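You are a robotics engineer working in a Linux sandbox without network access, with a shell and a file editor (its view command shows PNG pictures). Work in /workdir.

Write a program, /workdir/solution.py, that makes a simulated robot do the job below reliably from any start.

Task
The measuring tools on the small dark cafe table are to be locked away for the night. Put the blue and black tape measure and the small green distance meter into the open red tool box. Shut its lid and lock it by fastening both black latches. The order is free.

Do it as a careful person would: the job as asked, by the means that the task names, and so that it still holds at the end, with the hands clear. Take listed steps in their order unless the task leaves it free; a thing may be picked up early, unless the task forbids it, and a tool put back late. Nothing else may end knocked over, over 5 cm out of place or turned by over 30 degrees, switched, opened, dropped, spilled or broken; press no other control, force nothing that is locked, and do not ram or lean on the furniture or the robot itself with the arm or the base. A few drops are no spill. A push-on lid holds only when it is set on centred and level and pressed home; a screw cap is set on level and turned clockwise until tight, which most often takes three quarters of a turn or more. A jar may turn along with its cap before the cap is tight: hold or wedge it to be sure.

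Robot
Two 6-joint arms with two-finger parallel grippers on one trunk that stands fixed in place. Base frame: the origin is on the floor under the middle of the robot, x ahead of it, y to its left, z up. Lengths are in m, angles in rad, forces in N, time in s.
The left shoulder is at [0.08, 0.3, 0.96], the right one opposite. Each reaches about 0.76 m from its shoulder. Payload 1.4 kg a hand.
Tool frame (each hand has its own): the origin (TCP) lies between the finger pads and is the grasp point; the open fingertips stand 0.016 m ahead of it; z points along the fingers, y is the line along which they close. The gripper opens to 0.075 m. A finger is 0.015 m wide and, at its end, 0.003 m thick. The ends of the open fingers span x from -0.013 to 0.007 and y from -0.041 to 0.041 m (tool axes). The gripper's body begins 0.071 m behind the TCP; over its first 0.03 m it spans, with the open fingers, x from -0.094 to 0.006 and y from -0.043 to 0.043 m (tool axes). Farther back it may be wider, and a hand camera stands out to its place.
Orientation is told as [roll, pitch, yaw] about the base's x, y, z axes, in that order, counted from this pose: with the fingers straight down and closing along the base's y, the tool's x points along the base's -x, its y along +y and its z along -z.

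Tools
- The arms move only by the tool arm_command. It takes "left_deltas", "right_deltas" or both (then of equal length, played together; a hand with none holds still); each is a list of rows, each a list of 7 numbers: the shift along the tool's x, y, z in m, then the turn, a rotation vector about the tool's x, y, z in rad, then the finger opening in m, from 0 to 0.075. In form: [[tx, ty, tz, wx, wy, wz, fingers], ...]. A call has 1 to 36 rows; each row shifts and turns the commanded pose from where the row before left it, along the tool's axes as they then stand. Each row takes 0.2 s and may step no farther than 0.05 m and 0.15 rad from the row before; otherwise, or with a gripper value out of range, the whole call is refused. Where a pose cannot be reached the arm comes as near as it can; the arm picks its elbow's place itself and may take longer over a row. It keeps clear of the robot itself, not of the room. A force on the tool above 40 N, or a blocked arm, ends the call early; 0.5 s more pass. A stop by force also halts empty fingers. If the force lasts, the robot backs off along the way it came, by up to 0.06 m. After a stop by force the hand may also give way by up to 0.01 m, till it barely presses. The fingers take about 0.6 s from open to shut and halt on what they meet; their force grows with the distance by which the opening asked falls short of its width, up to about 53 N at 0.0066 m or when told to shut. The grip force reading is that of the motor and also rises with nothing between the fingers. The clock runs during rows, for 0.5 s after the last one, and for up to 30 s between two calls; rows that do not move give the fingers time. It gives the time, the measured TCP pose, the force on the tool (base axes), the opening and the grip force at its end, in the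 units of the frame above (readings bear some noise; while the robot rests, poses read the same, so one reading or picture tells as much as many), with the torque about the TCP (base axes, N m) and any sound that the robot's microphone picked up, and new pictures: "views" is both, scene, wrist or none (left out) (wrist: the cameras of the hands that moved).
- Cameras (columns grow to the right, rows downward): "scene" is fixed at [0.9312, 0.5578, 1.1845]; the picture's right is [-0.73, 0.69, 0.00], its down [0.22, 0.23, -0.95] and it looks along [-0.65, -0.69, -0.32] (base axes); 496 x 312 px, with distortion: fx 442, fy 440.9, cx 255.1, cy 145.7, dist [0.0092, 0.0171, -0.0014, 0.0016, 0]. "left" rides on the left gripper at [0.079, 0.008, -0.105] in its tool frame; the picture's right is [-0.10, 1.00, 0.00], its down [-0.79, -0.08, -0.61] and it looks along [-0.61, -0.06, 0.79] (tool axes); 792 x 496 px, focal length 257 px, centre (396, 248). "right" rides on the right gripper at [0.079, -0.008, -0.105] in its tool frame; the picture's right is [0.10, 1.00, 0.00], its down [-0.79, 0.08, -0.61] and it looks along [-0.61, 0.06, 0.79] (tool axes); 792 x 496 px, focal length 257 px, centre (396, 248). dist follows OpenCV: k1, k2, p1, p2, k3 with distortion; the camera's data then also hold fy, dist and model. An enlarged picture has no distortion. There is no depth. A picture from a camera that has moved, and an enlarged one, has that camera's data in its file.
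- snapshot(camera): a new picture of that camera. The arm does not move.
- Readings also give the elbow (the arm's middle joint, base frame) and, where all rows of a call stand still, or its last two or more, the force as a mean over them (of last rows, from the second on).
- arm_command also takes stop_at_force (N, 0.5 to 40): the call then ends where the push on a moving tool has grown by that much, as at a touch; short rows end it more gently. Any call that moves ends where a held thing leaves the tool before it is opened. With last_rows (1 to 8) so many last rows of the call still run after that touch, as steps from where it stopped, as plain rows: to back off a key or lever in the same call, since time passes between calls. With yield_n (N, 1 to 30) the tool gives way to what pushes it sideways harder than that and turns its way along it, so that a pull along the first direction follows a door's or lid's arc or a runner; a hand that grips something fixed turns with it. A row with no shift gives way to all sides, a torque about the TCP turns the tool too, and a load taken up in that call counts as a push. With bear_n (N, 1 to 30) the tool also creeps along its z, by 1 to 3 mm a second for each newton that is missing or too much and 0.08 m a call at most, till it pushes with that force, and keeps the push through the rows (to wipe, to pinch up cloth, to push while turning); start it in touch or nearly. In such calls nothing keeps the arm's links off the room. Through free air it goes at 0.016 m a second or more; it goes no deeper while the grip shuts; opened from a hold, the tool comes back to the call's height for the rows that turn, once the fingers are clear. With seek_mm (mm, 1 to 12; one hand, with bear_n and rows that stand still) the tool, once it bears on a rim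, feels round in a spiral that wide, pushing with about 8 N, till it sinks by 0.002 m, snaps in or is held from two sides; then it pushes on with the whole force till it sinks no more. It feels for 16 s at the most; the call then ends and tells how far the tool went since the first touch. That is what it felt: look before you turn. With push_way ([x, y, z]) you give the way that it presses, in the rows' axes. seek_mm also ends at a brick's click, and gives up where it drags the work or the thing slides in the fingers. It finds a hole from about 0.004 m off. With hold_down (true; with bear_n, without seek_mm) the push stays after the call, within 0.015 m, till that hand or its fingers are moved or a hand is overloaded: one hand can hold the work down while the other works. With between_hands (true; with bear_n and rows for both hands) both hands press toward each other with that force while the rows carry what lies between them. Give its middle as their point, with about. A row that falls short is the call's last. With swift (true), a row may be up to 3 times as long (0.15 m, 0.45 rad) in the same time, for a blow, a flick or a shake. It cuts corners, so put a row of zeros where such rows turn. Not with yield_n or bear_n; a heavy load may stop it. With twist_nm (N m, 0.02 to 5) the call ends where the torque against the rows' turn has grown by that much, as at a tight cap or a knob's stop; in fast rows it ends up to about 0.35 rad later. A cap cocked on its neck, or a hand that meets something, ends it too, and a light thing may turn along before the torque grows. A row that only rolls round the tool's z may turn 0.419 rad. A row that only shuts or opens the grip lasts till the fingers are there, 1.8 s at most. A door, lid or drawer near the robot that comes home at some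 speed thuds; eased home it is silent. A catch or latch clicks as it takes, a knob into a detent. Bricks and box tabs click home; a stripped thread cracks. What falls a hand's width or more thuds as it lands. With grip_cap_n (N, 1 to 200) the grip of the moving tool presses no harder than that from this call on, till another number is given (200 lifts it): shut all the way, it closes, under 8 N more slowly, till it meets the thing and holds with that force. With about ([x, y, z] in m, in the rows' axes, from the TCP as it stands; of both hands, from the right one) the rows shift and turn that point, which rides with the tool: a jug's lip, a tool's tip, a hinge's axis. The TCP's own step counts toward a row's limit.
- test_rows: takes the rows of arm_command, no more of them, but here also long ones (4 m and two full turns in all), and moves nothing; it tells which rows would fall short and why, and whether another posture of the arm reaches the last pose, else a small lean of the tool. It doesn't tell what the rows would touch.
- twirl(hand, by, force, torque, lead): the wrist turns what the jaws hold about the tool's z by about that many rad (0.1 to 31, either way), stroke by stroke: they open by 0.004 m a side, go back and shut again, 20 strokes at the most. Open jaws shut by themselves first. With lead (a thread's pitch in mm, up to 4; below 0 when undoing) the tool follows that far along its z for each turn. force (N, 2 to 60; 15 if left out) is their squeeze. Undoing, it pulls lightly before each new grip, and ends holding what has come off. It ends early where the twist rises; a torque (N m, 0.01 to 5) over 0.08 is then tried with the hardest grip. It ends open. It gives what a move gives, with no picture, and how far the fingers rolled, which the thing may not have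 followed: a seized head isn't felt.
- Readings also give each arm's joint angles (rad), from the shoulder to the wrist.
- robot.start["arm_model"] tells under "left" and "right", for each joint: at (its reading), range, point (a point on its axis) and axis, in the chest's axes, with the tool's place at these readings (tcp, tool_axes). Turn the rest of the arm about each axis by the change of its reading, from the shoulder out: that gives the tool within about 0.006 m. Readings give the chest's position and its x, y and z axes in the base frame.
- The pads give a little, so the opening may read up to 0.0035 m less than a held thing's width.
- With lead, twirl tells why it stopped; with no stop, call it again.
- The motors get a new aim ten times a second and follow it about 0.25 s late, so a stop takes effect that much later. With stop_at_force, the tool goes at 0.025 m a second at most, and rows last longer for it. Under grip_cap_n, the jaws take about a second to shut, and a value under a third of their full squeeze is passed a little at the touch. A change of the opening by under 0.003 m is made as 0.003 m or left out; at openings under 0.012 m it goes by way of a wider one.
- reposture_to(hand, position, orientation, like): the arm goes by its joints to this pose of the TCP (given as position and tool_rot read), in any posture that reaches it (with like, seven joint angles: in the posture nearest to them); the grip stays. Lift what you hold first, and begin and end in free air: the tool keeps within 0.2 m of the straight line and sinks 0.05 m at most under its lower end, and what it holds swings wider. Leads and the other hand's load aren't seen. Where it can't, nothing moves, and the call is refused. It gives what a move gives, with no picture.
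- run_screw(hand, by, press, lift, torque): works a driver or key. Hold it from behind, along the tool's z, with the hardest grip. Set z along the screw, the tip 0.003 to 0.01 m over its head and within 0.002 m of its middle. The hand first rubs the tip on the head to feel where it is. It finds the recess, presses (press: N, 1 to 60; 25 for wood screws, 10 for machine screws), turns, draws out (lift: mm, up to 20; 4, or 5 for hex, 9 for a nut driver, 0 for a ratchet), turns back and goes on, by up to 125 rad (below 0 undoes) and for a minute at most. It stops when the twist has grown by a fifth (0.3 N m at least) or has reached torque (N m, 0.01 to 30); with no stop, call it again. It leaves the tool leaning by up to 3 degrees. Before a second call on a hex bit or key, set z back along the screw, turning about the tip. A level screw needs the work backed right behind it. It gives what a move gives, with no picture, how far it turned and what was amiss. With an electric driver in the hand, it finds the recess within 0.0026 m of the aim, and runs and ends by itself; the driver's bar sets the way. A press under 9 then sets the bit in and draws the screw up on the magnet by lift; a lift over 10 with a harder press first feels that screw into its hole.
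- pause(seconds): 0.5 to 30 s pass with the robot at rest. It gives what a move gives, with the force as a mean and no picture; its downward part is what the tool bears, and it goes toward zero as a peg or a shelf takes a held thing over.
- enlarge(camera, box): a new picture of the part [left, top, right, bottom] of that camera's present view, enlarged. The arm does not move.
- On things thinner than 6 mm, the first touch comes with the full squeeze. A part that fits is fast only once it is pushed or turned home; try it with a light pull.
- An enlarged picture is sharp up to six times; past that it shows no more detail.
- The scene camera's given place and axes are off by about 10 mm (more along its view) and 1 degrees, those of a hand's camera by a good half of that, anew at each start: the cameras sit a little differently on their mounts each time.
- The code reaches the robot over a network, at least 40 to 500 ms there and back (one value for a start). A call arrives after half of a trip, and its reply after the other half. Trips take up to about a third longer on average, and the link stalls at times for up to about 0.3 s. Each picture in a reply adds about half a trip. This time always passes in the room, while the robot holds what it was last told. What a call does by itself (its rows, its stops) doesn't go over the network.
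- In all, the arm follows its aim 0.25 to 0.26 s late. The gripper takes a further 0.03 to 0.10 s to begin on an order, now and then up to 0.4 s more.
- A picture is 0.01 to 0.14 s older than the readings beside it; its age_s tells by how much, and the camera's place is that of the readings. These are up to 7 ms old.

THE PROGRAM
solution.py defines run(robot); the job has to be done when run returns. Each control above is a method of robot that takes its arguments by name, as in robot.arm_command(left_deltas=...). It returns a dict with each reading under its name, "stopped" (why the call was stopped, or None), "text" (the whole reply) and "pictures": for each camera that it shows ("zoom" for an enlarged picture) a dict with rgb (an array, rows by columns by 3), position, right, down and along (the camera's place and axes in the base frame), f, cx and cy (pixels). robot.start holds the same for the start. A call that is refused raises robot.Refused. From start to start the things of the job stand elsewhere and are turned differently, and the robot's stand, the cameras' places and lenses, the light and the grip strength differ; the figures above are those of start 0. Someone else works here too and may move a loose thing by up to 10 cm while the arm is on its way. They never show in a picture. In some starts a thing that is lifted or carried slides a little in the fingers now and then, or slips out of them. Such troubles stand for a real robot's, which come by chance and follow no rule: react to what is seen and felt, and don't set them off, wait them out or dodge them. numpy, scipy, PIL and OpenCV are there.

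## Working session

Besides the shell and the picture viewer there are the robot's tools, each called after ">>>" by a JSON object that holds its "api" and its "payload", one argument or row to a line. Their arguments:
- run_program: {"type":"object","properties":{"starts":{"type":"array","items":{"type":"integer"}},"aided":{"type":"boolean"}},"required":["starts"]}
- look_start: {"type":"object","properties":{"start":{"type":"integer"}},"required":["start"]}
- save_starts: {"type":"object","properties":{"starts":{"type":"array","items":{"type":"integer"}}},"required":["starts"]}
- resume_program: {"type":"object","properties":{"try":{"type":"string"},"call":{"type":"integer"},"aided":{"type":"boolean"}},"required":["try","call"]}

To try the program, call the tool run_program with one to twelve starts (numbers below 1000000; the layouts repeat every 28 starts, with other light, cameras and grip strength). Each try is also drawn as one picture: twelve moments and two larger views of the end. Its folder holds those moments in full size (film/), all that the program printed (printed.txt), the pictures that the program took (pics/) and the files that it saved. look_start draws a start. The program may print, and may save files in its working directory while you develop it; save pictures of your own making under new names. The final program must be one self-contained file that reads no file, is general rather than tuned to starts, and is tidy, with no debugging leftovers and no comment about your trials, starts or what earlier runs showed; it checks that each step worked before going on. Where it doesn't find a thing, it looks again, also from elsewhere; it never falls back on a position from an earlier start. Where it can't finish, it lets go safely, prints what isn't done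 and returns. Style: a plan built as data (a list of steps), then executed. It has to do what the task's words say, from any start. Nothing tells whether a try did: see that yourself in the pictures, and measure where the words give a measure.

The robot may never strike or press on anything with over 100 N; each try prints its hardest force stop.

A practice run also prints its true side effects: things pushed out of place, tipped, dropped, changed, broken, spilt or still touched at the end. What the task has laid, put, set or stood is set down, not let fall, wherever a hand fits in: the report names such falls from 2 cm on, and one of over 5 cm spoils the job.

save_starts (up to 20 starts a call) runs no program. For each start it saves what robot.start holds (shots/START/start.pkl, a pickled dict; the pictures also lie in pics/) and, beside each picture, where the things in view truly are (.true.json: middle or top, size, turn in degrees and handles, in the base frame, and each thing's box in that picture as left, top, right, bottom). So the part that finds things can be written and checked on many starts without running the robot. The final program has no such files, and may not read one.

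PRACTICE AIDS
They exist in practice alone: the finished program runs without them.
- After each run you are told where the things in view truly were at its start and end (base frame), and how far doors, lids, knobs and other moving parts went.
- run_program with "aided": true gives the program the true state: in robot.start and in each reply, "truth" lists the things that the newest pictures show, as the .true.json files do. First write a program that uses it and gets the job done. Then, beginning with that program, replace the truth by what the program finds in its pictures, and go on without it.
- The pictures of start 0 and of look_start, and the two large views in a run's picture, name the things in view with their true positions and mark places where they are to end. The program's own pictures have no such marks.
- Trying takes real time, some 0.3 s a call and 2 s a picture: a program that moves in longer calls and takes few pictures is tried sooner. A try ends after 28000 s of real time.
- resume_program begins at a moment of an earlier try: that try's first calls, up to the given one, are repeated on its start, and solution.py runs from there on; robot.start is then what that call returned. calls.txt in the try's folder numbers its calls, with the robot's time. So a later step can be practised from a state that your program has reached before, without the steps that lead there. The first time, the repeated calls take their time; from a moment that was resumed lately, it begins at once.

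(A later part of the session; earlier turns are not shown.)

```bash
cd /workdir; cat src/d_plan.py
```

```text
# ---------------------------------------------------------------- planning of motions

JOINT_REACH = np.array([0.4, 0.4, 0.3, 0.2, 0.15, 0.08])
OPEN_AIR, TRUNK_BERTH = 0.04, 0.01
AT_REST = np.array([-0.55, -0.15, 1.95, 1.3, np.pi / 2, 0.0])
Grasp = namedtuple('Grasp', 'cost hand pitch opening posture hold')
Setting = namedtuple('Setting', 'cost posture place')
Transfer = namedtuple('Transfer', 'cost packing grasp packer')
PITCHES, GOOD_PITCH = np.arange(-0.6, 1.21, 0.15), 0.35
TIGHT, CRAMPED = 1.0, 3.0


class Stuck(Exception):
    """A step can't go on as planned."""


class OutOfReach(Stuck):
    """An arm has fallen short of its way."""


def other_hand(hand):
    return HANDS[1 - HANDS.index(hand)]


def room_obstacles(world):
    """The table, the space beside and behind the box where other things stand, and the trunk."""
    box = world.box()
    return [block(box, (-0.6, -0.8, -0.2), (0.6, 0.6, 0.0), 0.02),
            block(box, (0.1, -0.8, 0), (0.6, -0.26, 0.05)),
            block(box, (-0.4, -0.8, 0), (0.1, -0.23, 0.17)),
            block(box, (-0.7, 0.17, 0), (-0.21, 0.8, 0.9)),
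            *(block(np.eye(4), np.subtract(low, TRUNK_BERTH), np.add(high, TRUNK_BERTH)) for low, high in TRUNK_SPANS)]


def arm_obstacles(world, hand, q):
    arm = world.arm(hand)
    links, elbow, wrist = arm.links(q), arm.points[2], arm.points[3]
    return [block(arm.forward(q), (-0.095, -0.062, -0.2), (0.11, 0.062, 0.016)),
            block(links[3], arm.wrist - (0.11, 0.04, 0.1), arm.wrist + 0.04),
            block(links[2], np.minimum(elbow, wrist) - 0.04, np.maximum(elbow, wrist) + 0.04)]


def lid_obstacles(world, angle, give=0.0):
    frame = world.box() @ lid_frame(angle)
    return [block(frame, LID_SPAN[0], np.add(LID_SPAN[1], (0.005, 0, 0)), give),
            block(frame, (0.1, -0.07, LID_THICK), (0.14, 0.07, LID_THICK + 0.035))]


def latch_obstacles(world, sides=(-1, 1)):
    return [block(world.box() @ latch_frame(side, world.latches[side]), *LATCH_SPAN) for side in sides]


def box_obstacles(world, hollow):
    """The box without its lid: solid from outside, or with thick walls from inside."""
    box = world.box()
    if not hollow:
        return [block(box, *BOX_SPAN)]
    return ([block(box, *span, 0.006) for span in wall_spans(0.03)]
            + [block(box, (-BOX_HALF, -BOX_HALF, -0.1), (BOX_HALF, BOX_HALF, WALL), 0.03)])


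def thing_obstacle(thing, give=0.006):
    return block(thing.pose, -thing.half, thing.half + (0, 0, thing.knob), give)


def obstacles_for(world, hand, other_posture, hollow=False, without=None):
    """All that one arm has to keep clear of."""
    return (room_obstacles(world) + arm_obstacles(world, other_hand(hand), other_posture)
            + box_obstacles(world, hollow) + lid_obstacles(world, world.lid) + latch_obstacles(world)
            + [thing_obstacle(t) for t in world.things if t is not without and t.pose is not None
               and (hollow or not world.is_packed(t))])


def way_out(body, obstacles, q, way, length, clear=OPEN_AIR):
    """Postures that lead from a tight place along a way, dodging, till the hand is clear or as clear as it gets."""
    path, drift, least = [np.array(q)], np.zeros(6), math.ceil(length / 0.01 - 1e-6)
    usual = np.repeat([0.003, 0.03], 3)
    for step in range(least + 8):
        here = body.arm.forward(path[-1])
        if step >= least and body.gaps(path[-1], obstacles).min() > clear:
            break

        def postures(x):
            shift = 0.01 * way + x[:, :3] - np.outer(x[:, :3] @ way, way)
            return body.arm.solve(pose(here[:3, 3] + shift, turn(x[:, 3:]) @ here[:3, :3]))

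        def cost(x):
            ahead = postures(x)
            return (body.crowding(ahead, obstacles) + (np.abs(ahead - path[-1]).max(1) > 0.25)
                    + 0.004 * (((x - 0.5 * drift) / usual) ** 2).sum(1))

        drift = search(cost, 0.5 * drift, usual, 5, 36)[1]
        ahead = postures(drift[None])[0]
        if body.arm.slack(ahead) <= 0:
            break
        path.append(ahead)
    least = min(least, len(path) - 1)
    return np.array(path[:least + 1 + np.argmax(body.gaps(path[least:], obstacles).min(1))])


def curve(controls, count):
    """Points on a smooth curve along five controls, closer together toward its ends."""
    even, k = np.linspace(0, 1, count)[:, None], np.arange(5)
    t = even - 0.1 * np.sin(2 * np.pi * even)
    return (np.array([1, 4, 6, 4, 1]) * t ** k * (1 - t) ** (4 - k)) @ controls


def way_between(body, obstacles, first, last):
    """Postures on a smooth way through the open air between two postures."""
    limits = body.arm.room() + (0.1, -0.1)
    limits = np.array([np.min([limits[:, 0], first, last], 0), np.max([limits[:, 1], first, last], 0)]).T

    def ways(x, count):
        ends = [np.broadcast_to(q, (len(x), 1, 6)) for q in (first, last)]
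        return curve(np.concatenate([ends[0], x.reshape(-1, 3, 6).clip(*limits.T), ends[1]], 1), count)

    def cost(x):
        paths = ways(x, 24)
        gaps = body.gaps(paths[:, 1:-1].reshape(-1, 6), obstacles).min(1).reshape(len(x), -1)
        length = np.linalg.norm(np.diff(paths, axis=1) * JOINT_REACH, axis=2).sum(1)
        return length + 400 * (np.maximum(OPEN_AIR + 0.005 - gaps, 0) ** 2).sum(1)

    straight = np.linspace(first, last, 5)[1:4].ravel()
    wanted = min(OPEN_AIR, body.gaps([first, last], obstacles).min()) - 0.002
    best = (-1.0, None)
    for spread in (0, 0.25, 0.4, 0.6, 0.8):
        controls = search(cost, straight, np.full(18, spread), 16, 48)[1] if spread else straight
        path = ways(controls[None], 80)[0]
        best = max(best, (body.gaps(path, obstacles).min(), path), key=lambda b: b[0])
        if best[0] > wanted * (0.7 if spread else 1):
            break
    if best[0] < min(0.012, wanted):
        raise Stuck('no free way for the arm')
    return best[1]


def sight_gap(obstacles, eyes, point):
    """How closely the lines of sight from some eyes to a point pass the obstacles."""
    line = point + np.linspace(0.1, 1, 12)[:, None, None] * (eyes - point)
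    points = np.vstack([line.reshape(-1, 3).T, np.ones(line.size // 3)])
    return np.min([distance_to(obstacle, points).reshape(12, -1).min(0) for obstacle in obstacles], 0)


def plan_look(world, hand, obstacles, now, target, wish):
    """A posture in open air from which a hand's camera has a clear view of a point and the box."""
    arm, lens = world.arm(hand), world.lenses[hand]
    body = Body(arm, WIDE)
    corners = carry(world.box(), BOX_BODY.corners)
    blinds = box_obstacles(world, True) + lid_obstacles(world, world.lid) + latch_obstacles(world)

    def off_view(eyes, points, border):
        ahead = carry(inverse(eyes), points)
        u, v = np.moveaxis(lens.pixels(ahead) - lens.centre, -1, 0) / lens.focal
        beyond = np.max([np.abs(u) - 1.5, -0.93 - v, v + 0.13 - 0.9 * np.maximum(np.abs(u) - 0.5, 0)], 0)
        return np.clip(beyond / border + 1, 0, 3) + 3 * (ahead[..., 2] < 0.05)

    def cost(q):
        eyes = arm.forward(q) @ world.mounts[hand]
        costs = (off_view(eyes, [target], 0.3)[:, 0] + np.minimum(off_view(eyes, corners, 0.1), 1).mean(1)
                 + 2 * np.clip(1 - sight_gap(blinds, eyes[:, :3, 3], target) / 0.015, 0, 2)
                 + 0.5 * np.linalg.norm((q - now) * JOINT_REACH, axis=1) + wish(q, eyes[:, :3, 3]))
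        hopeful = costs < 4
        costs[hopeful] += 12 * body.crowding(q[hopeful], obstacles, 0.011)
        return costs + 100 * ~hopeful

    return explore(cost, (-0.4, -0.5, 0.6, -0.8, 0.7, -1.9), (1.4, 1.2, 2.3, 1.45, 2.4, 1.9))[1]


def level_frame(thing):
    """A frame in a thing's middle with z up and y across it, and its half sizes in that frame."""
    up = np.argmax(np.abs(thing.pose[2, :3]))
    across = min((k for k in range(3) if k != up), key=lambda k: thing.half[k])
    z = np.eye(3)[up] * np.sign(thing.pose[2, up])
    axes = np.c_[np.cross(np.eye(3)[across], z), np.eye(3)[across], z]
    return pose((0, 0, 0), axes), np.abs(axes.T) @ thing.half


def grip_frames(half, flip, pitch, lean=0.0, along=0.0):
    """The tool in a thing's level frame, with the pads on its two sides."""
    height = max(0.004, 0.021 - half[2])
    position = np.stack(np.broadcast_arrays(along, 0 * pitch, height), -1)
    return pose(position, about(Z, flip) @ about(X, lean) @ FINGERS_DOWN @ about(Y, pitch))


def load_points(thing, hold):
    """Points along the edges of a held thing and across the middle of its faces, in the tool frame."""
    sections = [block_points(-thing.half * keep, thing.half * keep, 0.03) for keep in 1 - np.eye(3)]
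    return carry(hold, np.unique(np.vstack([block_points(-thing.half, thing.half, 0.014)] + sections), axis=0))


def plan_grasps(world, hand, thing, obstacles, pitches):
    """For each pitch of the fingers along a thing, the best way for a hand to take it."""
    arm, (level, half) = world.arm(hand), level_frame(thing)
    opening = min(WIDE, 2 * half[1] + 0.026)
    body = Body(arm, opening)
    shifts = (-0.02,) if thing.knob and abs(level[2, 2]) < 0.5 else (-0.3, 0, 0.3) * half[:1]
    most_lean = 0.5 if half[2] > half[1] else 0.25
    flip, lean, along = (g.ravel() for g in np.meshgrid((0, np.pi), np.linspace(-1, 1, 11) * most_lean, shifts))
    along = along * (level[0, 0] or 1)
    grasps = []
    for pitch in pitches:
        tools = thing.pose @ level @ grip_frames(half, flip, np.full(len(flip), pitch), lean, along)
        postures = arm.solve(shifted(tools, np.outer(np.abs(np.sin(lean)) * opening * 0.4, Z)
                                     * (half[2] < half[1])))
        costs = (body.crowding(postures, obstacles) + 0.12 * (lean / most_lean) ** 2
                 + 0.2 * (along / half[0]) ** 2 + 0.05 * pitch ** 2 + np.exp(-np.abs(postures[:, 2]) / 0.3))
        k = np.argmin(costs)
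        hold = inverse(level @ grip_frames(half, flip[k], np.array(pitch), 0.0, along[k]))
        grasps.append(Grasp(costs[k], hand, pitch, opening, postures[k], hold))
    return grasps


def plan_setting(world, hand, thing, hold, obstacles, floor, corners, most_tilt, wish):
    """The best place to set a held thing down, between two corners on a floor in the box's frame."""
    arm, (level, half) = world.arm(hand), level_frame(thing)
    body = Body(arm, min(WIDE, 2 * half[1] + 0.014), load_points(thing, hold))

    def places(x):
        axes = about(Z, x[:, 2]) @ about(X, x[:, 3]) @ about(Y, x[:, 4])
        height = floor + np.abs(axes[:, 2]) @ half
        return world.box() @ pose(np.c_[x[:, :2], height], axes) @ inverse(level)

    def cost(x):
        return (body.crowding(arm.solve(places(x) @ inverse(hold)), obstacles)
                + 0.3 * x[:, 3] ** 2 + 2 * x[:, 4] ** 2)

    limits = np.array([np.pi, most_tilt, min(most_tilt, 0.15)])
    best = explore(lambda x: cost(x) + wish(places(x)), np.r_[corners[0], -limits], np.r_[corners[1], limits])[1]
    place = places(best[None])[0]
    return Setting(cost(best[None])[0], arm.solve(place @ inverse(hold)), place)


def plan_packing(world, hand, thing, hold, toward=(0, 0)):
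    """Where in the box to set a held thing down, if it may be toward one of the corners."""
    half = level_frame(thing)[1]
    pull = 6 * world.box()[:3, :2] @ toward
    return plan_setting(world, hand, thing, hold, obstacles_for(world, hand, AT_REST, True, thing), WALL,
                        ((-0.09, -0.09), (0.09, 0.09)), 0.28 if half[2] > half[1] else 0.42,
                        lambda places: -(places[:, :3, 3] - world.box()[:3, 3]) @ pull)


@contextmanager
def supposing(thing, place):
    before, thing.pose = thing.pose, place
    try:
        yield
    finally:
        thing.pose = before


def plan_sharing(world, hand, thing, hold, later):
    """Where in the box to set a held thing down, so that room is left for a later thing."""
    with supposing(thing, None):
        transfer = plan_transfer(world, later)
    packer = transfer.packer or transfer.grasp.hand
    later_hold = good_hold(later) if transfer.packer else transfer.grasp.hold
    options = []
    for corner in ((1, 1), (1, -1), (-1, 1), (-1, -1)):
        setting = plan_packing(world, hand, thing, hold, corner)
        with supposing(thing, setting.place):
            total = setting.cost + plan_packing(world, packer, later, later_hold).cost
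        options.append(setting._replace(cost=total + transfer.cost - transfer.packing))
    return min(options, key=lambda setting: setting.cost)


def good_hold(thing):
    level, half = level_frame(thing)
    return inverse(level @ grip_frames(half, 0.0, np.array(GOOD_PITCH)))


def plan_staging(world, hand, thing, hold, packer):
    """Where on the table to set a held thing down, so that the packer can take it well from there."""
    arm, (level, half) = world.arm(packer), level_frame(thing)
    body = Body(arm, min(WIDE, 2 * half[1] + 0.026))
    obstacles = obstacles_for(world, packer, AT_REST, without=thing)
    grips = [level @ grip_frames(half, flip, np.array(GOOD_PITCH)) for flip in (0, np.pi)]

    def next_grasp(places):
        return np.min([body.crowding(arm.solve(places @ grip), obstacles) for grip in grips], 0)

    return plan_setting(world, hand, thing, hold, obstacles_for(world, hand, AT_REST, without=thing), 0.0,
                        ((0.2, -0.13), (0.3, 0.07)), 0.06, next_grasp)


def plan_transfer(world, thing):
    """The best way to get a thing into the box: at once, or by way of a better place on the table."""
    grasps, options = [], []
    for hand in HANDS:
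        obstacles = obstacles_for(world, hand, AT_REST, without=thing)
        grasps += plan_grasps(world, hand, thing, obstacles, PITCHES)
    grasps.sort(key=lambda grasp: grasp.cost)
    for grasp in grasps:
        if grasp.cost + 0.1 < min([1.5] + [option.cost for option in options]) and -0.2 < grasp.pitch < 0.7:
            packing = plan_packing(world, grasp.hand, thing, grasp.hold).cost
            options.append(Transfer(grasp.cost + packing, packing, grasp, None))
    if all(option.cost > 0.6 for option in options):
        packing, packer = min((plan_packing(world, hand, thing, good_hold(thing)).cost, hand) for hand in HANDS)
        for grasp in grasps[:3]:
            staging = plan_staging(world, grasp.hand, thing, grasp.hold, packer).cost
            options.append(Transfer(grasp.cost + staging + packing + 0.15, packing, grasp, packer))
    return min(options, key=lambda option: option.cost)


def packing_order(world):
    """The two things, in the order in which they are best packed."""
    def cost(thing, later):
        transfer = plan_transfer(world, thing)
        hold = good_hold(thing) if transfer.packer else transfer.grasp.hold
        sharing = plan_sharing(world, transfer.packer or transfer.grasp.hand, thing, hold, later)
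        return transfer.cost - transfer.packing + sharing.cost

    if any(map(world.is_packed, world.things)):
        return world.things
    return min((world.things, world.things[::-1]), key=lambda order: cost(*order))


def plan_stroke(world, hand, opening, tools_at, stations, low, high, wish):
    """The best of a family of strokes, as a function from a station's numbers to the posture there.

    tools_at(x, *numbers) gives the tool's poses; each station is (numbers, obstacles).
    """
    body = Body(world.arm(hand), opening)

    def cost(x):
        total, before = wish(x), None
        for numbers, obstacles in stations:
            q, hopeful = body.arm.solve(tools_at(x, *numbers)), total < 40
            slack = body.arm.slack(q)
            total[hopeful] += body.crowding(q[hopeful], obstacles) + 0.2 * np.exp(-slack[hopeful].clip(0) / 0.08)
            total[~hopeful] += 50 + 50 * np.maximum(-slack[~hopeful], 0)
            if before is not None:
                total += 0.05 * ((q - before) ** 2).sum(1)
            before = q
        return total

    least, best = explore(cost, low, high)
    if least > 5:
        raise Stuck('no room for the stroke')
    return lambda *numbers: world.arm(hand).solve(tools_at(best[None], *numbers)[0])


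def fixed_obstacles(world, hand, other_posture, height):
    """The room, the other arm, and the box up to a height, which the fingertips may touch."""
    return (room_obstacles(world) + arm_obstacles(world, other_hand(hand), other_posture)
            + [block(world.box(), (-BOX_HALF, -BOX_HALF, 0), (BOX_HALF, BOX_HALF, height), 0.03)])


def plan_lowering(world, hand, other_posture):
    """The stroke that lowers the lid between the open fingers, which stand astride its side edge."""
    first = max(world.lid, 0.3)

    def tools_at(x, angle, out=0.0):
        flip, reach, tilt, twist = x[:, 0] > 0, x[:, 1], x[:, 2], x[:, 3]
        yaw = x[:, 4] + (x[:, 5] - x[:, 4]) * angle / first
        axes = about(Z, yaw) @ about(X, tilt) @ about(Y, twist) @ about(X, np.pi / 2) @ about(Z, np.pi * flip)
        lower_tip = np.c_[reach, np.full(len(x), BOX_HALF - 0.02 + out), 0.03 * (0.2 - reach)]
        centre = lower_tip + axes[:, :, 1] * (WIDE * (0.5 - flip))[:, None] - axes[:, :, 2] * FINGERTIP
        return world.box() @ lid_frame(angle) @ pose(centre, axes)

    fixed = fixed_obstacles(world, hand, other_posture, BOX_HEIGHT) + latch_obstacles(world)
    stations = [((first - 0.05, 0.075), fixed + lid_obstacles(world, first))]
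    stations += [((angle,), fixed + lid_obstacles(world, angle + 0.04, 0.025))
                 for angle in np.linspace(first - 0.05, 0.03, 6)]
    stations.append(((0.03, 0.07), fixed + lid_obstacles(world, 0.0, 0.025)))
    return plan_stroke(world, hand, WIDE, tools_at, stations,
                       (-1, 0.11, 0.05, -0.15, -0.6, -0.6), (1, 0.215, 0.3, 0.15, 0.6, 0.6),
                       lambda x: 2 * (x[:, 2] - 0.2) ** 2 + x[:, 3] ** 2 - 4 * x[:, 1]
                       + 0.2 * (x[:, 4:] ** 2).sum(1))


def plan_bearing(world, hand, other_posture):
    """The stroke that sets the shut fingertips on the lid's top, behind its handle."""
    def tools_at(x, height):
        axes = about(X, x[:, 3]) @ about(Y, x[:, 4]) @ about(Z, x[:, 2]) @ FINGERS_DOWN
        tip = np.c_[x[:, :2], np.full(len(x), LID_THICK + height)]
        return world.box() @ lid_frame(0.0) @ pose(tip - axes[:, :, 2] * FINGERTIP, axes)

    obstacles = (fixed_obstacles(world, hand, other_posture, BOX_HEIGHT) + latch_obstacles(world)
                 + lid_obstacles(world, 0.0, 0.03))
    return plan_stroke(world, hand, 0.0, tools_at, [((height,), obstacles) for height in (0.05, -0.005)],
                       (0.04, -0.02, -np.pi, -0.6, -0.5), (0.08, 0.05, np.pi, 0.6, 0.2),
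                       lambda x: 0.5 * x[:, 3] ** 2 + (x[:, 4] + 0.3) ** 2 + 20 * x[:, 1] ** 2)


def plan_latching(world, hand, other_posture, side):
    """The stroke that swings a latch up, with the shut fingertips against its outer face."""
    def tools_at(x, angle, out=0.0):
        share = min(max(angle / LATCH_OPEN, 0), 1)
        heading, slope = (share * x[:, 1:3] + (1 - share) * x[:, 3:5]).T
        axes = about(Z, heading) @ about(Y, -np.pi / 2 - slope) @ about(Z, x[:, 0])
        latch = latch_frame(side, angle)
        bulk = np.abs(latch[:3, 0] @ axes)[:, :2] @ (0.0075, 0.003)
        tip = spot(latch, (0.004, 0, 0.032 - 0.005 * share)) + np.outer(bulk, latch[:3, 0]) + out * X
        return world.box() @ pose(tip - axes[:, :, 2] * FINGERTIP, axes)

    obstacles = (fixed_obstacles(world, hand, other_posture, HINGE[2] + LID_THICK)
                 + latch_obstacles(world, [-side]))
    stations = [(numbers, obstacles) for numbers in ((1.8, 0.06), (1.8,), (0.9,), (0.0,), (0.0, 0.06))]
    return plan_stroke(world, hand, 0.0, tools_at, stations,
                       (-np.pi, -0.9, -0.2, -0.6, -0.2), (np.pi, 0.9, 0.45, 0.6, 0.6),
                       lambda x: x[:, 1:] ** 2 @ (0.2, 0.3, 1.0, 0.6) + 0.05 * np.cos(x[:, 0]) ** 2)
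```

```bash
cd /workdir; cat src/e_arms.py src/g_run.py; cat src/b_solid.py
```

```text
# ---------------------------------------------------------------- moving the arms

JOINT_DRAG = np.array([0.004, 0.0095, 0.0065, 0.0055, 0.0055, 0.0045])
Load = namedtuple('Load', 'thing hold width packer')


class Arms:
    """Turns planned postures into the robot's rows and keeps track of both hands.

    A soft joint lags behind its aim: by a drag against its last motion, and by a sag under load.
    The aims lead by both.
    """

    def __init__(self, robot, world):
        self.robot, self.world, self.reply = robot, world, robot.start
        self.grips = {hand: min(WIDE, self.opening(hand)) for hand in HANDS}
        self.aims = {hand: self.joints(hand) for hand in HANDS}
        self.drags = {hand: np.zeros(6) for hand in HANDS}
        self.sags = {hand: np.zeros(6) for hand in HANDS}
        self.loads = {hand: None for hand in HANDS}
        self.clicks, self.surveyed = 0, set()

    def joints(self, hand):
        return np.array(self.reply[hand + '_joint angles'])[self.world.chains[hand].used]

    def tool(self, hand):
        return self.world.arm(hand).forward(self.joints(hand))

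    def opening(self, hand):
        return self.reply[hand + '_opening']

    def body(self, hand):
        load = self.loads[hand]
        opening = self.opening(hand) if load else self.grips[hand]
        return Body(self.world.arm(hand), opening, load_points(load.thing, load.hold) if load else None)

    def obstacles(self, hand, hollow=False, without=None):
        if self.loads[hand]:
            without = self.loads[hand].thing
        return obstacles_for(self.world, hand, self.joints(other_hand(hand)), hollow, without)

    def is_wary(self, hand):
        """Whether an empty hand has to reckon with a thing that may stand anywhere on the table."""
        return not self.loads[hand] and any(thing.pose is None for thing in self.world.things)

    def travel_obstacles(self, hand):
        anywhere = block(self.world.box(), (TABLE_X[0], TABLE_Y[0], 0), (TABLE_X[1], TABLE_Y[1], 0.05))
        return self.obstacles(hand) + [anywhere] * self.is_wary(hand)

    def make_up(self, hand):
        """From now on, lead by the hand's present lag."""
        self.sags[hand] = (self.aims[hand] - self.drags[hand] - self.joints(hand)).clip(-0.06, 0.06)

    def led(self, hand, path):
        """The aims that make the arm go through some postures."""
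        before, aims = self.aims[hand] - self.sags[hand] - self.drags[hand], []
        for posture in path:
            self.drags[hand] = (self.drags[hand] + 2 * (posture - before)).clip(-JOINT_DRAG, JOINT_DRAG)
            aims.append(posture + self.sags[hand] + self.drags[hand])
            before = posture
        return aims

    def moves(self, hand, aims):
        tools = self.world.chains[hand].forward(np.vstack([self.aims[hand], aims]))
        return six_of(inverse(tools[:-1]) @ tools[1:])

    def play(self, aims, paces, wait=1):
        """Go through aims, with one hand or both, by a pace a row; give the trouble that ended it early."""
        clocks, steps = {}, {}
        aims = {hand: np.clip(aims[hand], *(self.world.chains[hand].limits + (0.015, -0.015)).T) for hand in aims}
        for hand in aims:
            lengths = np.linalg.norm(self.moves(hand, aims[hand]).reshape(-1, 2, 3), axis=2) * (1, 0.29)
            clocks[hand] = np.r_[0, np.cumsum(lengths.max(1) / paces + 1e-6)]
        count = math.ceil(max(clock[-1] for clock in clocks.values()))
        for hand, clock in clocks.items():
            ticks = np.arange(1, count + wait + 1) * clock[-1] / count
            steps[hand] = np.c_[tuple(np.interp(ticks, clock, angles)
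                                      for angles in np.vstack([self.aims[hand], aims[hand]]).T)]
        for first in range(0, count + wait, 36):
            part = {hand: steps[hand][first:first + 36] for hand in aims}
            self.reply = self.robot.arm_command(**{
                hand + '_deltas': [[*move.tolist(), self.grips[hand]] for move in self.moves(hand, part[hand])]
                for hand in aims})
            stop = self.stop_of(' and '.join(aims))
            self.clicks += 'click' in self.reply['text']
            for hand in aims:
                if 'the measured one' in self.reply['text']:
                    self.sags[hand], self.drags[hand] = np.zeros((2, 6))
                    self.surveyed.discard(hand)
                    self.world.unsettle(0.005)
                self.aims[hand] = self.joints(hand) + self.sags[hand] + self.drags[hand] if stop else part[hand][-1]
            stop = self.lost_load() or stop
            if stop:
                return stop
        return None

    def stop_of(self, hands):
        if self.reply['stopped']:
            return Stuck(f'the {hands} arm stopped: {self.reply["stopped"]}')
        if 'out of reach' in self.reply['text']:
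            return OutOfReach(f'the {hands} arm fell short')
        return None

    def lost_load(self):
        """Take note of a thing that has left the fingers, and tell of it."""
        for hand, load in self.loads.items():
            if load and self.opening(hand) < load.width - 0.012:
                self.loads[hand] = load.thing.pose = None
                return Stuck(f'the {load.thing.name} slipped out')
        return None

    def strain(self, postures, forces):
        """Let the fingertips, which touch something at these postures, press on it with these forces."""
        return self.play({hand: [self.world.chains[hand].straining(postures[hand], force) + self.sags[hand]]
                          for hand, force in forces.items()}, 0.012, 3)

    def glide(self, hand, path, paces):
        """Go through postures in one go."""
        stop = self.play({hand: self.led(hand, path)}, paces)
        if stop:
            raise stop

    def paces(self, hand, path, obstacles):
        paces = np.clip(0.7 * self.body(hand).gaps(path, obstacles).min(1), 0.011, 0.038)
        return ndimage.minimum_filter1d(paces, 5)

    def follow(self, hand, path, obstacles):
        """Go through a tight place, stretch by stretch, making up for the lag before each."""
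        paces = self.paces(hand, path, obstacles)
        for stretch in np.array_split(np.arange(len(path)), len(path) // 7 + 1):
            self.make_up(hand)
            self.glide(hand, path[stretch], paces[stretch])

    def is_at(self, hand, posture, distance, angle):
        return near(self.tool(hand), self.world.arm(hand).forward(posture), distance, angle)

    def settle(self, hand, posture):
        """Take out what is left of the lag at a posture."""
        if not self.is_at(hand, posture, 0.002, 0.015):
            self.make_up(hand)
            self.glide(hand, [posture], 0.01)

    def travel(self, hand, posture):
        """Go to a posture through the open air."""
        stop = None
        for _ in range(3):
            if self.is_at(hand, posture, *((0.015, 0.1) if stop else (0.003, 0.02))):
                return
            obstacles = self.travel_obstacles(hand)
            path = way_between(self.body(hand), obstacles, self.joints(hand), posture)
            if not self.loads[hand] and np.abs(self.aims[hand] - self.joints(hand)).max() > 0.045:
                self.aims[hand] = self.joints(hand)
            self.make_up(hand)
            self.sags[hand] *= self.loads[hand] is not None
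            stop = self.play({hand: self.led(hand, path)}, self.paces(hand, path, obstacles))
            if not isinstance(stop, OutOfReach):
                break
        if stop:
            raise stop

    def set_grip(self, hand, opening):
        if abs(opening - self.grips[hand]) > 0.002:
            self.grips[hand] = float(opening)
            self.play({hand: [self.aims[hand]]}, 0.01, 0)

    def rise(self, hand, length=0.0):
        """Leave a tight place: upward or, where the fingers lie level, backward."""
        tool = self.tool(hand)
        height = tool[2, 3] - self.world.box()[2, 3]
        hollow = self.world.over_box(tool[:3, 3]) and height < BOX_HEIGHT + 0.06 and self.world.lid > 0.8
        if hollow or self.is_wary(hand):
            length = max(length, (BOX_HEIGHT + 0.04 if hollow else 0.11) - height)
        way = Z if length or tool[2, 2] < -0.6 or self.loads[hand] else -tool[:3, 2]
        obstacles = self.obstacles(hand, hollow)
        path = way_out(self.body(hand), obstacles, self.joints(hand), way, length)
        try:
            if len(path) > 1:
                self.follow(hand, path[1:], obstacles)
        except OutOfReach:
            if self.body(hand).gaps(self.joints(hand), self.obstacles(hand)).min() < 0:
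                raise

    def is_resting(self, hand):
        return np.abs(AT_REST - self.joints(hand)).max() < 0.1

    def rest(self, hand):
        if not self.is_resting(hand):
            self.rise(hand)
            self.travel(hand, AT_REST)

    def snap(self, camera):
        return self.world.pictures({**self.reply, 'pictures': self.robot.snapshot(camera=camera)['pictures']})[0]

    def look(self, camera):
        """A new picture, with the box's outline in it taken in."""
        picture = self.snap(camera)
        with ExitStack() as stack:
            for hand, load in self.loads.items():
                if load:
                    stack.enter_context(supposing(load.thing, self.tool(hand) @ load.hold))
            self.world.learn(picture)
        return picture


# ---------------------------------------------------------------- the plan

Step = namedtuple('Step', 'what action is_done tries')


def looking_steps(job):
    steps = [Step('find the tool box', job.find_box, lambda: job.box_found, 3),
             Step('look the table over', partial(job.survey, LATCH_HAND), partial(job.is_surveyed, LATCH_HAND), 3)]
    return steps + [Step(f'find the {thing.name}', partial(job.find, thing), partial(job.is_found, thing), 3)
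                    for thing in job.world.things]


def working_steps(job, things):
    steps = [Step(f'put the {thing.name} into the box', partial(job.pack, thing), partial(job.is_stowed, thing), 10)
             for thing in things]
    steps += [Step('shut the lid', job.shut_lid, lambda: job.lid_seen_shut, 6)]
    steps += [Step(f'fasten the {name} latch', partial(job.fasten, side), partial(job.is_fastened, side), 6)
              for name, side in (('first', -1), ('second', 1))]
    return steps + [Step('draw the hands back', job.clear_hands, job.hands_are_clear, 3)]


def carry_out(job, steps):
    """Do the steps in turn, each till its check holds; give those that are left undone."""
    for k, step in enumerate(steps):
        troubles = 0
        for _ in range(step.tries):
            if step.is_done():
                break
            try:
                step.action()
            except job.troubles as trouble:
                print(f'{step.what}: {trouble}')
                troubles += 1
                job.recover(afresh=troubles % 2 == 0)
        if not step.is_done():
            return steps[k:]
    return []


def run(robot):
    """Find the box and the tools, then pack, shut and lock."""
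    job = Job(robot)
    undone = carry_out(job, looking_steps(job))
    if undone:
        undone += working_steps(job, job.world.things)
    else:
        undone = carry_out(job, working_steps(job, packing_order(job.world)))
    if undone:
        job.let_go()
        print('Not done: ' + '; '.join(step.what for step in undone))
    else:
        print('Both tools are in the box, its lid is shut and both latches are fastened.')


# ---------------------------------------------------------------- shapes of the things

class Solid:
    """A convex body, for drawing its outline and for finding what it hides."""

    def __init__(self, points):
        hull = ConvexHull(points)
        self.corners = hull.points[hull.vertices]
        self.planes = np.unique(hull.equations.round(7), axis=0)
        self.facets = hull.equations
        edges = [(np.delete(corners, k), (f, g)) for f, corners in enumerate(hull.simplices)
                 for k, g in enumerate(hull.neighbors[f]) if f < g]
        self.ends = hull.points[np.array([ends for ends, _ in edges])]
        self.sides = np.array([sides for _, sides in edges])

    def outline(self, eye, spacing):
        """Points on the outline as seen from the eye, with their outward directions."""
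        facing = self.facets[:, :3] @ eye + self.facets[:, 3] > 0
        ends = self.ends[facing[self.sides[:, 0]] != facing[self.sides[:, 1]]]
        if not len(ends):
            return np.zeros((0, 3)), np.zeros((0, 3))
        edges = ends[:, 1] - ends[:, 0]
        outward = unit(np.cross(edges, ends[:, 0] - eye))
        outward *= np.sign(outward @ (eye - self.corners.mean(0)))[:, None]
        lengths = np.linalg.norm(edges, axis=1)
        marks = np.arange(spacing / 2, lengths.sum(), spacing)
        k = np.searchsorted(np.cumsum(lengths), marks)
        share = (np.cumsum(lengths)[k] - marks) / lengths[k]
        return ends[k, 0] + share[:, None] * edges[k], outward[k]

    def entry(self, eye, rays):
        """At what multiple of each ray it enters the body; infinite where it misses."""
        speed = rays @ self.planes[:, :3].T
        speed = np.where(np.abs(speed) < 1e-12, 1e-12, speed)
        reach = -(self.planes[:, :3] @ eye + self.planes[:, 3]) / speed
        enters = np.where(speed < 0, reach, -np.inf).max(1)
        leaves = np.where(speed > 0, reach, np.inf).min(1)
        return np.where((leaves > enters) & (leaves > 0), enters, np.inf)


def rounded_block(low, high, radius):
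    low, high = np.asarray(low, float), np.asarray(high, float)
    eighth = unit([(a, b, c) for a in range(4) for b in range(4) for c in range(4) if a + b + c == 3])
    signs = np.array([(a, b, c) for a in (-1, 1) for b in (-1, 1) for c in (-1, 1)])
    points = signs[:, None] * ((high - low) / 2 - radius + radius * eighth)
    return Solid(points.reshape(-1, 3) + (low + high) / 2)


def plain_block(low, high):
    return Solid(block_points(low, high, 1.0))


def wheel(radius, first, last):
    """Points on a cylinder whose axis runs along y."""
    angles = np.linspace(0, 2 * np.pi, 24, endpoint=False)
    return np.array([(radius * np.cos(a), y, radius * np.sin(a)) for a in angles for y in (first, last)])


TRUNK_SPANS = [((-0.12, -0.43, 0.77), (0.15, 0.43, 0.845)), ((-0.12, -0.36, 0.845), (0.125, 0.36, 1.02))]
TRUNK_BLOCKS = [plain_block(*span) for span in TRUNK_SPANS]

# The box's frame lies in the middle of its foot; x points out of its front, z up.
BOX_HALF, BOX_HEIGHT, WALL, LID_THICK = 0.12, 0.15, 0.006, 0.049
HINGE = np.array([-BOX_HALF, 0, 0.151])
LID_OPEN, LATCH_OPEN, LATCH_LENGTH = 1.36, 1.4, 0.045
BOX_BODY = Solid([(sx * a, sy * b, z) for sx in (-1, 1) for sy in (-1, 1) for z in (0, BOX_HEIGHT)
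                  for a, b in ((BOX_HALF, BOX_HALF - 0.005), (BOX_HALF - 0.005, BOX_HALF))])
BOX_SPAN = (-BOX_HALF, -BOX_HALF, 0), (BOX_HALF, BOX_HALF, BOX_HEIGHT)
BOX_BLOCK = plain_block(*BOX_SPAN)
BOX_MOUTH = plain_block((-0.109, -0.109, BOX_HEIGHT - 0.001), (0.109, 0.109, BOX_HEIGHT))
LID_SPAN = (0, -BOX_HALF, 0.001), (2 * BOX_HALF, BOX_HALF, LID_THICK)
LID_BODY, LID_BLOCK = rounded_block(*LID_SPAN, 0.008), plain_block(*LID_SPAN)
LATCH_SPAN = (-0.006, -0.017, -0.004), (0.007, 0.017, LATCH_LENGTH)
LATCH_BODY = plain_block(*LATCH_SPAN)
LATCH_PARTS = [plain_block((0.002, -0.017, -0.003), (0.0045, 0.017, 0.043)), Solid(wheel(0.0025, -0.017, 0.017))]


def lid_frame(angle):
    """The lid in the box's frame: x runs from the hinge to its free edge, z out of its top."""
    return pose(HINGE, about(Y, -np.asarray(angle)))


RED_FRONT = [(plain_block((0.1, -0.117, 0.05), (BOX_HALF, 0.117, 0.148)), np.eye(4)),
             (plain_block((0.1, -0.115, 0.155), (BOX_HALF, 0.115, 0.195)), np.eye(4))]


def latch_frame(side, angle):
    """A latch in the box's frame: z runs from its pivot to its tip, x away from the box."""
    return pose((0.125, side * 0.072, 0.128), about(Y, angle))


def wall_spans(thickness):
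    inner, outer = BOX_HALF - WALL, BOX_HALF - WALL + thickness
    return ([((s * inner, -outer, 0), (s * outer, outer, BOX_HEIGHT)) for s in (-1, 1)]
            + [((-outer, s * inner, 0), (outer, s * outer, BOX_HEIGHT)) for s in (-1, 1)])


class Thing:
    """A thing to be packed: its shape, where its colour shows, and where it is known to be.

    Its frame lies in its middle, with x along its length and z up as it stands. Each patch is
    (solid, coloured or not, outward direction, distance of its plane from the middle).
    """

    def __init__(self, name, colour, half, knob, body, coloured, patches, rests):
        self.name, self.colour, self.half, self.knob = name, colour, np.array(half), knob
        self.body, self.coloured, self.patches, self.rests = body, coloured, patches, rests
        self.least_area = 1200 if coloured else 330
        self.hull, self.pose, self.plainly_seen = plain_block(-self.half, self.half), None, False

    def resting(self, floor, rest, x, y, heading):
        """Its poses when it lies on a level floor on one of its sides."""
        height = floor + np.abs(rest[2]) @ self.half
        return pose(np.stack(np.broadcast_arrays(x, y, height), -1), about(Z, heading) @ rest)

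    def layers(self, eye):
        """Its solids from back to front as seen from the eye, and whether each is coloured."""
        behind = [patch[:2] for patch in self.patches if eye @ patch[2] <= patch[3] and patch[1]]
        before = [patch[:2] for patch in self.patches if eye @ patch[2] > patch[3]]
        return behind + [(self.body, self.coloured)] + before


def tape_measure():
    """A dark case that stands on edge, with a blue button and two blue discs, under a label and a clip."""
    foot = [(x, y, -0.0335) for x in (-0.034, 0.034) for y in (-0.014, 0.014)]
    case = Solid(np.vstack([wheel(0.034, -0.013, 0.013), wheel(0.032, -0.016, 0.016), foot]))
    patches = [(Solid(wheel(0.027, s * 0.016, s * 0.0175)), True, s * Y, 0.012) for s in (-1, 1)]
    patches.append((plain_block((-0.019, -0.0175, -0.0115), (0.019, -0.017, 0.0105)), False, -Y, 0.02))
    patches.append((plain_block((-0.011, 0.0175, -0.021), (0.011, 0.019, 0.024)), False, Y, 0.012))
    shoulder = pose((0.022, 0, 0.028), about(Y, 0.45) @ about(X, np.pi / 2))
    patches.append((Solid(carry(shoulder, wheel(0.009, -0.001, 0.001))), True, shoulder[:3, 1], 0.015))
    return Thing('tape measure', 'blue', (0.036, 0.0175, 0.0335), 0.0, case, False, patches,
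                 [np.eye(3), about(X, np.pi / 2), about(X, -np.pi / 2)])


def distance_meter():
    """A green block with a display, a label and a key on its top."""
    half = np.array([0.0575, 0.025, 0.014])
    patches = [(plain_block((x0, -width, 0.0139), (x1, width, top)), False, Z, 0.014)
               for x0, x1, width, top in ((-0.0425, -0.018, 0.02, 0.0141), (0.0255, 0.0365, 0.015, 0.0141),
                                          (0.004, 0.025, 0.0095, 0.023))]
    return Thing('distance meter', 'green', half, 0.01, rounded_block(-half, half, 0.008), True, patches,
                 [np.eye(3), about(X, np.pi), about(X, np.pi / 2), about(X, -np.pi / 2)])
```

```bash
cd /workdir; ls runs | tail -30; cat dev/t2.sh; cat dev/mc.py | head -60; grep -n "shut_lid" runs/025_start124/trace.txt | cut -c1-200
```

```text
021_start1003
021_start1004
021_start1005
021_start1006
021_start1007
021_start1008
021_start1009
021_start1010
022_start1003
023_start23
024_start1003
024_start59
024_start62
024_start64
024_start68
024_start79
024_start80
024_start87
024_start90
024_start96
025_start115
025_start118
025_start124
025_start135
025_start57
025_start58
025_start60
025_start61
025_start63
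025_start65
# t2.sh RUN FROM TO
sed -e 's/  */ /g' -e 's/ box \[.*//' runs/$1/trace.txt | awk -v a=$2 -v b=$3 '/^#/{k=substr($1,2)+0} k>=a&&k<b' | cut -c1-${4:-125}
exec(open('/workdir/dev/lib.py').read())
def world(s):
    W=World(start(s));TP=true_poses(truth(s))
    if len(TP)<3: return None
    B=TP['box'];W.state[:3]=B[:3,3];W.state[3]=math.atan2(B[1,0],B[0,0]);W.state[4]=LID_OPEN
    for t in W.things: t.pose=TP[t.name]
    return W
if __name__=='__main__':
  for s in range(28):
    W=world(s)
    if W: print(s,(W.box()[:2,3]*100).round(),round(np.degrees(W.state[3])),*[(t.name[0],(spot(inverse(W.box()),t.pose[:3,3])[:2]*1000).round().tolist(),round(np.degrees(math.atan2(*(inverse(W.box())@t.pose)[1::-1,0])))%180) for t in W.things])
88:#61 t119 l n30 p[22.86 40.37 98.26] F[2.6 1.5 0.9] o0.0486   <shut_lid>
98:#71 t144 r n21 p[ 45.56 -33.9  100.71] F[-4.7  4.3  1. ] o0.0749   <shut_lid>
99:#72 look right True [102.     0.78   7.17] box [ 496.99 -118.17  736.33] [134.96  78.48]  <shut_lid/expect_no_change>
100:#73 t146 r n5 p[ 48.33 -31.41 100.69] F[-3.2  1.   0. ] o0.0749   <shut_lid> e[-1  1  0] 1
102:#74 t148 r n6 p[ 51.13 -29.6  100.51] F[-7.  -2.9  0. ] o0.0749   <shut_lid> e[-1 -9 -2] 1
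103:#75 t155 r n33 p[ 43.1  -20.15  92.27] F[ 0.8 -1.3 -0.2] o0.0749   <shut_lid> e[ 0 -1 -8] 1
104:#76 t159 r n20 p[ 38.53 -25.14  93.82] F[-0.1 -0.3  1.3] o0.0749  heard: thud  <shut_lid> e[ 5 -2 10] 3
105:#77 look right True [80.    0.61  1.89] box [ 502.84 -118.16  736.77] [136.97  -0.48]  <shut_lid>
106:#78 look scene True [116.     0.99   6.03] box [ 505.19 -115.1   737.21] [137.24  -0.17]  <shut_lid>
```

```bash
cd /workdir; sed -n 195,316p src/a_geom.py
```

```text
        swing = np.arccos(np.clip(pointing[..., 1] * self.tool[1, 2], -1, 1))
        shoulder = self.points[1] - self.points[0]
        upper, fore = self.points[2] - self.points[1], self.points[3] - self.points[2]
        neck = self.wrist[2] - self.points[3][2]
        out = np.hypot(wrist[..., 0], wrist[..., 1]) - shoulder[0] - neck * np.sin(pitch)
        up = wrist[..., 2] - shoulder[2] - neck * np.cos(pitch)
        a, b = math.hypot(upper[0], upper[2]), math.hypot(fore[0], fore[2])
        cosine = (out ** 2 + up ** 2 - a * a - b * b) / (2 * a * b)
        bend = np.arccos(np.clip(cosine, -1, 1))
        lean = np.arctan2(out, up) - np.arctan2(b * np.sin(bend), a + b * np.cos(bend))
        elbow = bend - math.atan2(fore[0], fore[2])
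        rest = about(self.axes[4], -swing) @ about(Y, -pitch) @ rotation
        roll = np.arctan2((rest @ X) @ np.cross(self.axes[5], X), rest[..., 0, 0])
        return np.stack([heading * self.axes[0][2], lean, np.where(cosine > 1, 1 - cosine, elbow),
                         wrapped(pitch - lean - elbow), swing, roll], -1)

    def straining(self, q, force):
        """The joint angles to aim at, for the soft joints to press with the fingertips at a posture."""
        links, tip = self.links(q), spot(self.forward(q), FINGERTIP * Z)
        axes = np.einsum('kij,kj->ki', links[:, :3, :3], self.axes)
        pivots = np.einsum('kij,kj->ki', links[:, :3, :3], self.points) + links[:, :3, 3]
        return q + np.cross(axes, tip - pivots) @ force / JOINT_STIFFNESS

    def room(self):
        """Joint limits, with the elbow kept from straightening."""
        limits = self.limits.copy()
        limits[2, 0] = 0.5
        return limits

    def slack(self, q):
        """How far the tightest joint is from its limit."""
        limits = self.room()
        return np.minimum(q - limits[:, 0], limits[:, 1] - q).min(-1)


class TrueChain:
    """An arm as it really stands: its shoulder is off, and so is each joint's reading."""

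    def __init__(self, chain, errors):
        self.chain, self.offsets = chain, errors[..., 6:12]
        self.base = pose(chain.points[0]) @ nudge(errors[..., :6]) @ pose(-chain.points[0])
        self.tool, self.points, self.wrist = chain.tool, chain.points, chain.wrist
        self.room, self.slack = chain.room, chain.slack

    def links(self, q):
        return self.base @ self.chain.links(q + self.offsets)

    def forward(self, q):
        return self.base @ self.chain.forward(q + self.offsets)

    def solve(self, t):
        return self.chain.solve(inverse(self.base) @ t) - self.offsets


def finger_corners(opening, side):
    """The inner and the outer outline of one finger in the tool frame."""
    outline = np.array([(0.007, 0.016, 0.003), (-0.008, 0.016, 0.003), (-0.05, -0.02, 0.014),
                        (-0.094, -0.042, 0.022), (-0.094, -0.062, 0.023), (0.007, -0.062, 0.024),
                        (0.007, -0.045, 0.024)])
    x, z, thick = outline.T
    return (np.c_[x, np.full(len(x), side * opening / 2), z],
            np.c_[x, side * (opening / 2 + thick), z])


class Body:
    """The hand, the arm and what the hand holds, as small balls that ride on the links."""

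    def __init__(self, arm, opening, load=None, upper_arm=False):
        parts = []
        for side in (-1, 1):
            inner, outer = finger_corners(opening, side)
            parts += [(along_lines(inner[:4], 0.012), 0.0), (along_lines(outer, 0.011, True), 0.0),
                      (along_lines([inner[0], inner[6]], 0.012), 0.0)]
        parts.append((block_points((-0.088, -0.037, -0.078), (0.0, 0.037, -0.068), 0.013), 0.006))
        parts.append((along_lines([(-0.044, 0, -0.1), (-0.044, 0, -0.19)], 0.015), 0.031))
        parts.append((along_lines([(-0.01, 0, -0.107), (0.075, 0, -0.107)], 0.01), 0.008))
        side = np.sign(arm.points[0][1])
        parts.append((np.array([(0.089, side * y, -0.11) for y in (0.0, 0.012)]), 0.019))
        tips = [points[:, 2] > -0.025 for points, _ in parts]
        if load is not None:
            parts.append((load, 0.0))
            tips.append(np.ones(len(load), bool))
        balls = [(5, carry(arm.tool, points), radius) for points, radius in parts]
        motor = arm.wrist - np.outer([0.05, 0.065, 0.078], X)
        balls.append((3, motor, 0.036))
        balls.append((3, along_lines([arm.points[3], motor[0]], 0.025), 0.036))
        balls.append((2, along_lines([arm.points[2], arm.points[3]], 0.025), 0.04))
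        if upper_arm:
            balls.append((1, along_lines([arm.points[1], arm.points[2]], 0.03), 0.04))
        self.arm = arm
        self.link = np.concatenate([np.full(len(p), k) for k, p, _ in balls])
        self.centres = np.vstack([p for _, p, _ in balls])
        self.radii = np.concatenate([np.full(len(p), r, np.float32) for _, p, r in balls])
        self.tips = np.zeros(len(self.link), np.float32)
        self.tips[:sum(map(len, tips))] = np.concatenate(tips)

    def placed(self, q):
        links = self.arm.links(q)
        out = np.empty(links.shape[:-3] + self.centres.shape)
        for k in np.unique(self.link):
            out[..., self.link == k, :] = carry(links[..., k, :, :], self.centres[self.link == k])
        return out

    def gaps(self, q, obstacles):
        """The distance from each obstacle (columns) in each posture (rows)."""
        q = np.atleast_2d(q)
        out = np.empty((len(q), len(obstacles)))
        for i in range(0, len(q), 60):
            points = np.ones((4, len(q[i:i + 60]) * len(self.link)), np.float32)
            points[:3] = self.placed(q[i:i + 60]).reshape(-1, 3).T
            for k, obstacle in enumerate(obstacles):
                distances = distance_to(obstacle, points).reshape(-1, len(self.link))
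                out[i:i + 60, k] = (distances + (obstacle.give * self.tips - self.radii)).min(1)
        return out

    def crowding(self, q, obstacles, scale=0.008):
        """A cost for postures: 1 at a touch or at a joint's limit, and fading with distance."""
        slack = self.arm.slack(q)
        cost = np.where(slack > 0, np.exp(-np.abs(slack) / 0.02), 50 - 50 * slack)
        gaps = self.gaps(q[slack > 0], obstacles) / scale
        cost[slack > 0] += np.where(gaps > 0, np.exp(-np.abs(gaps)), 1 - gaps).sum(1)
        return cost
```

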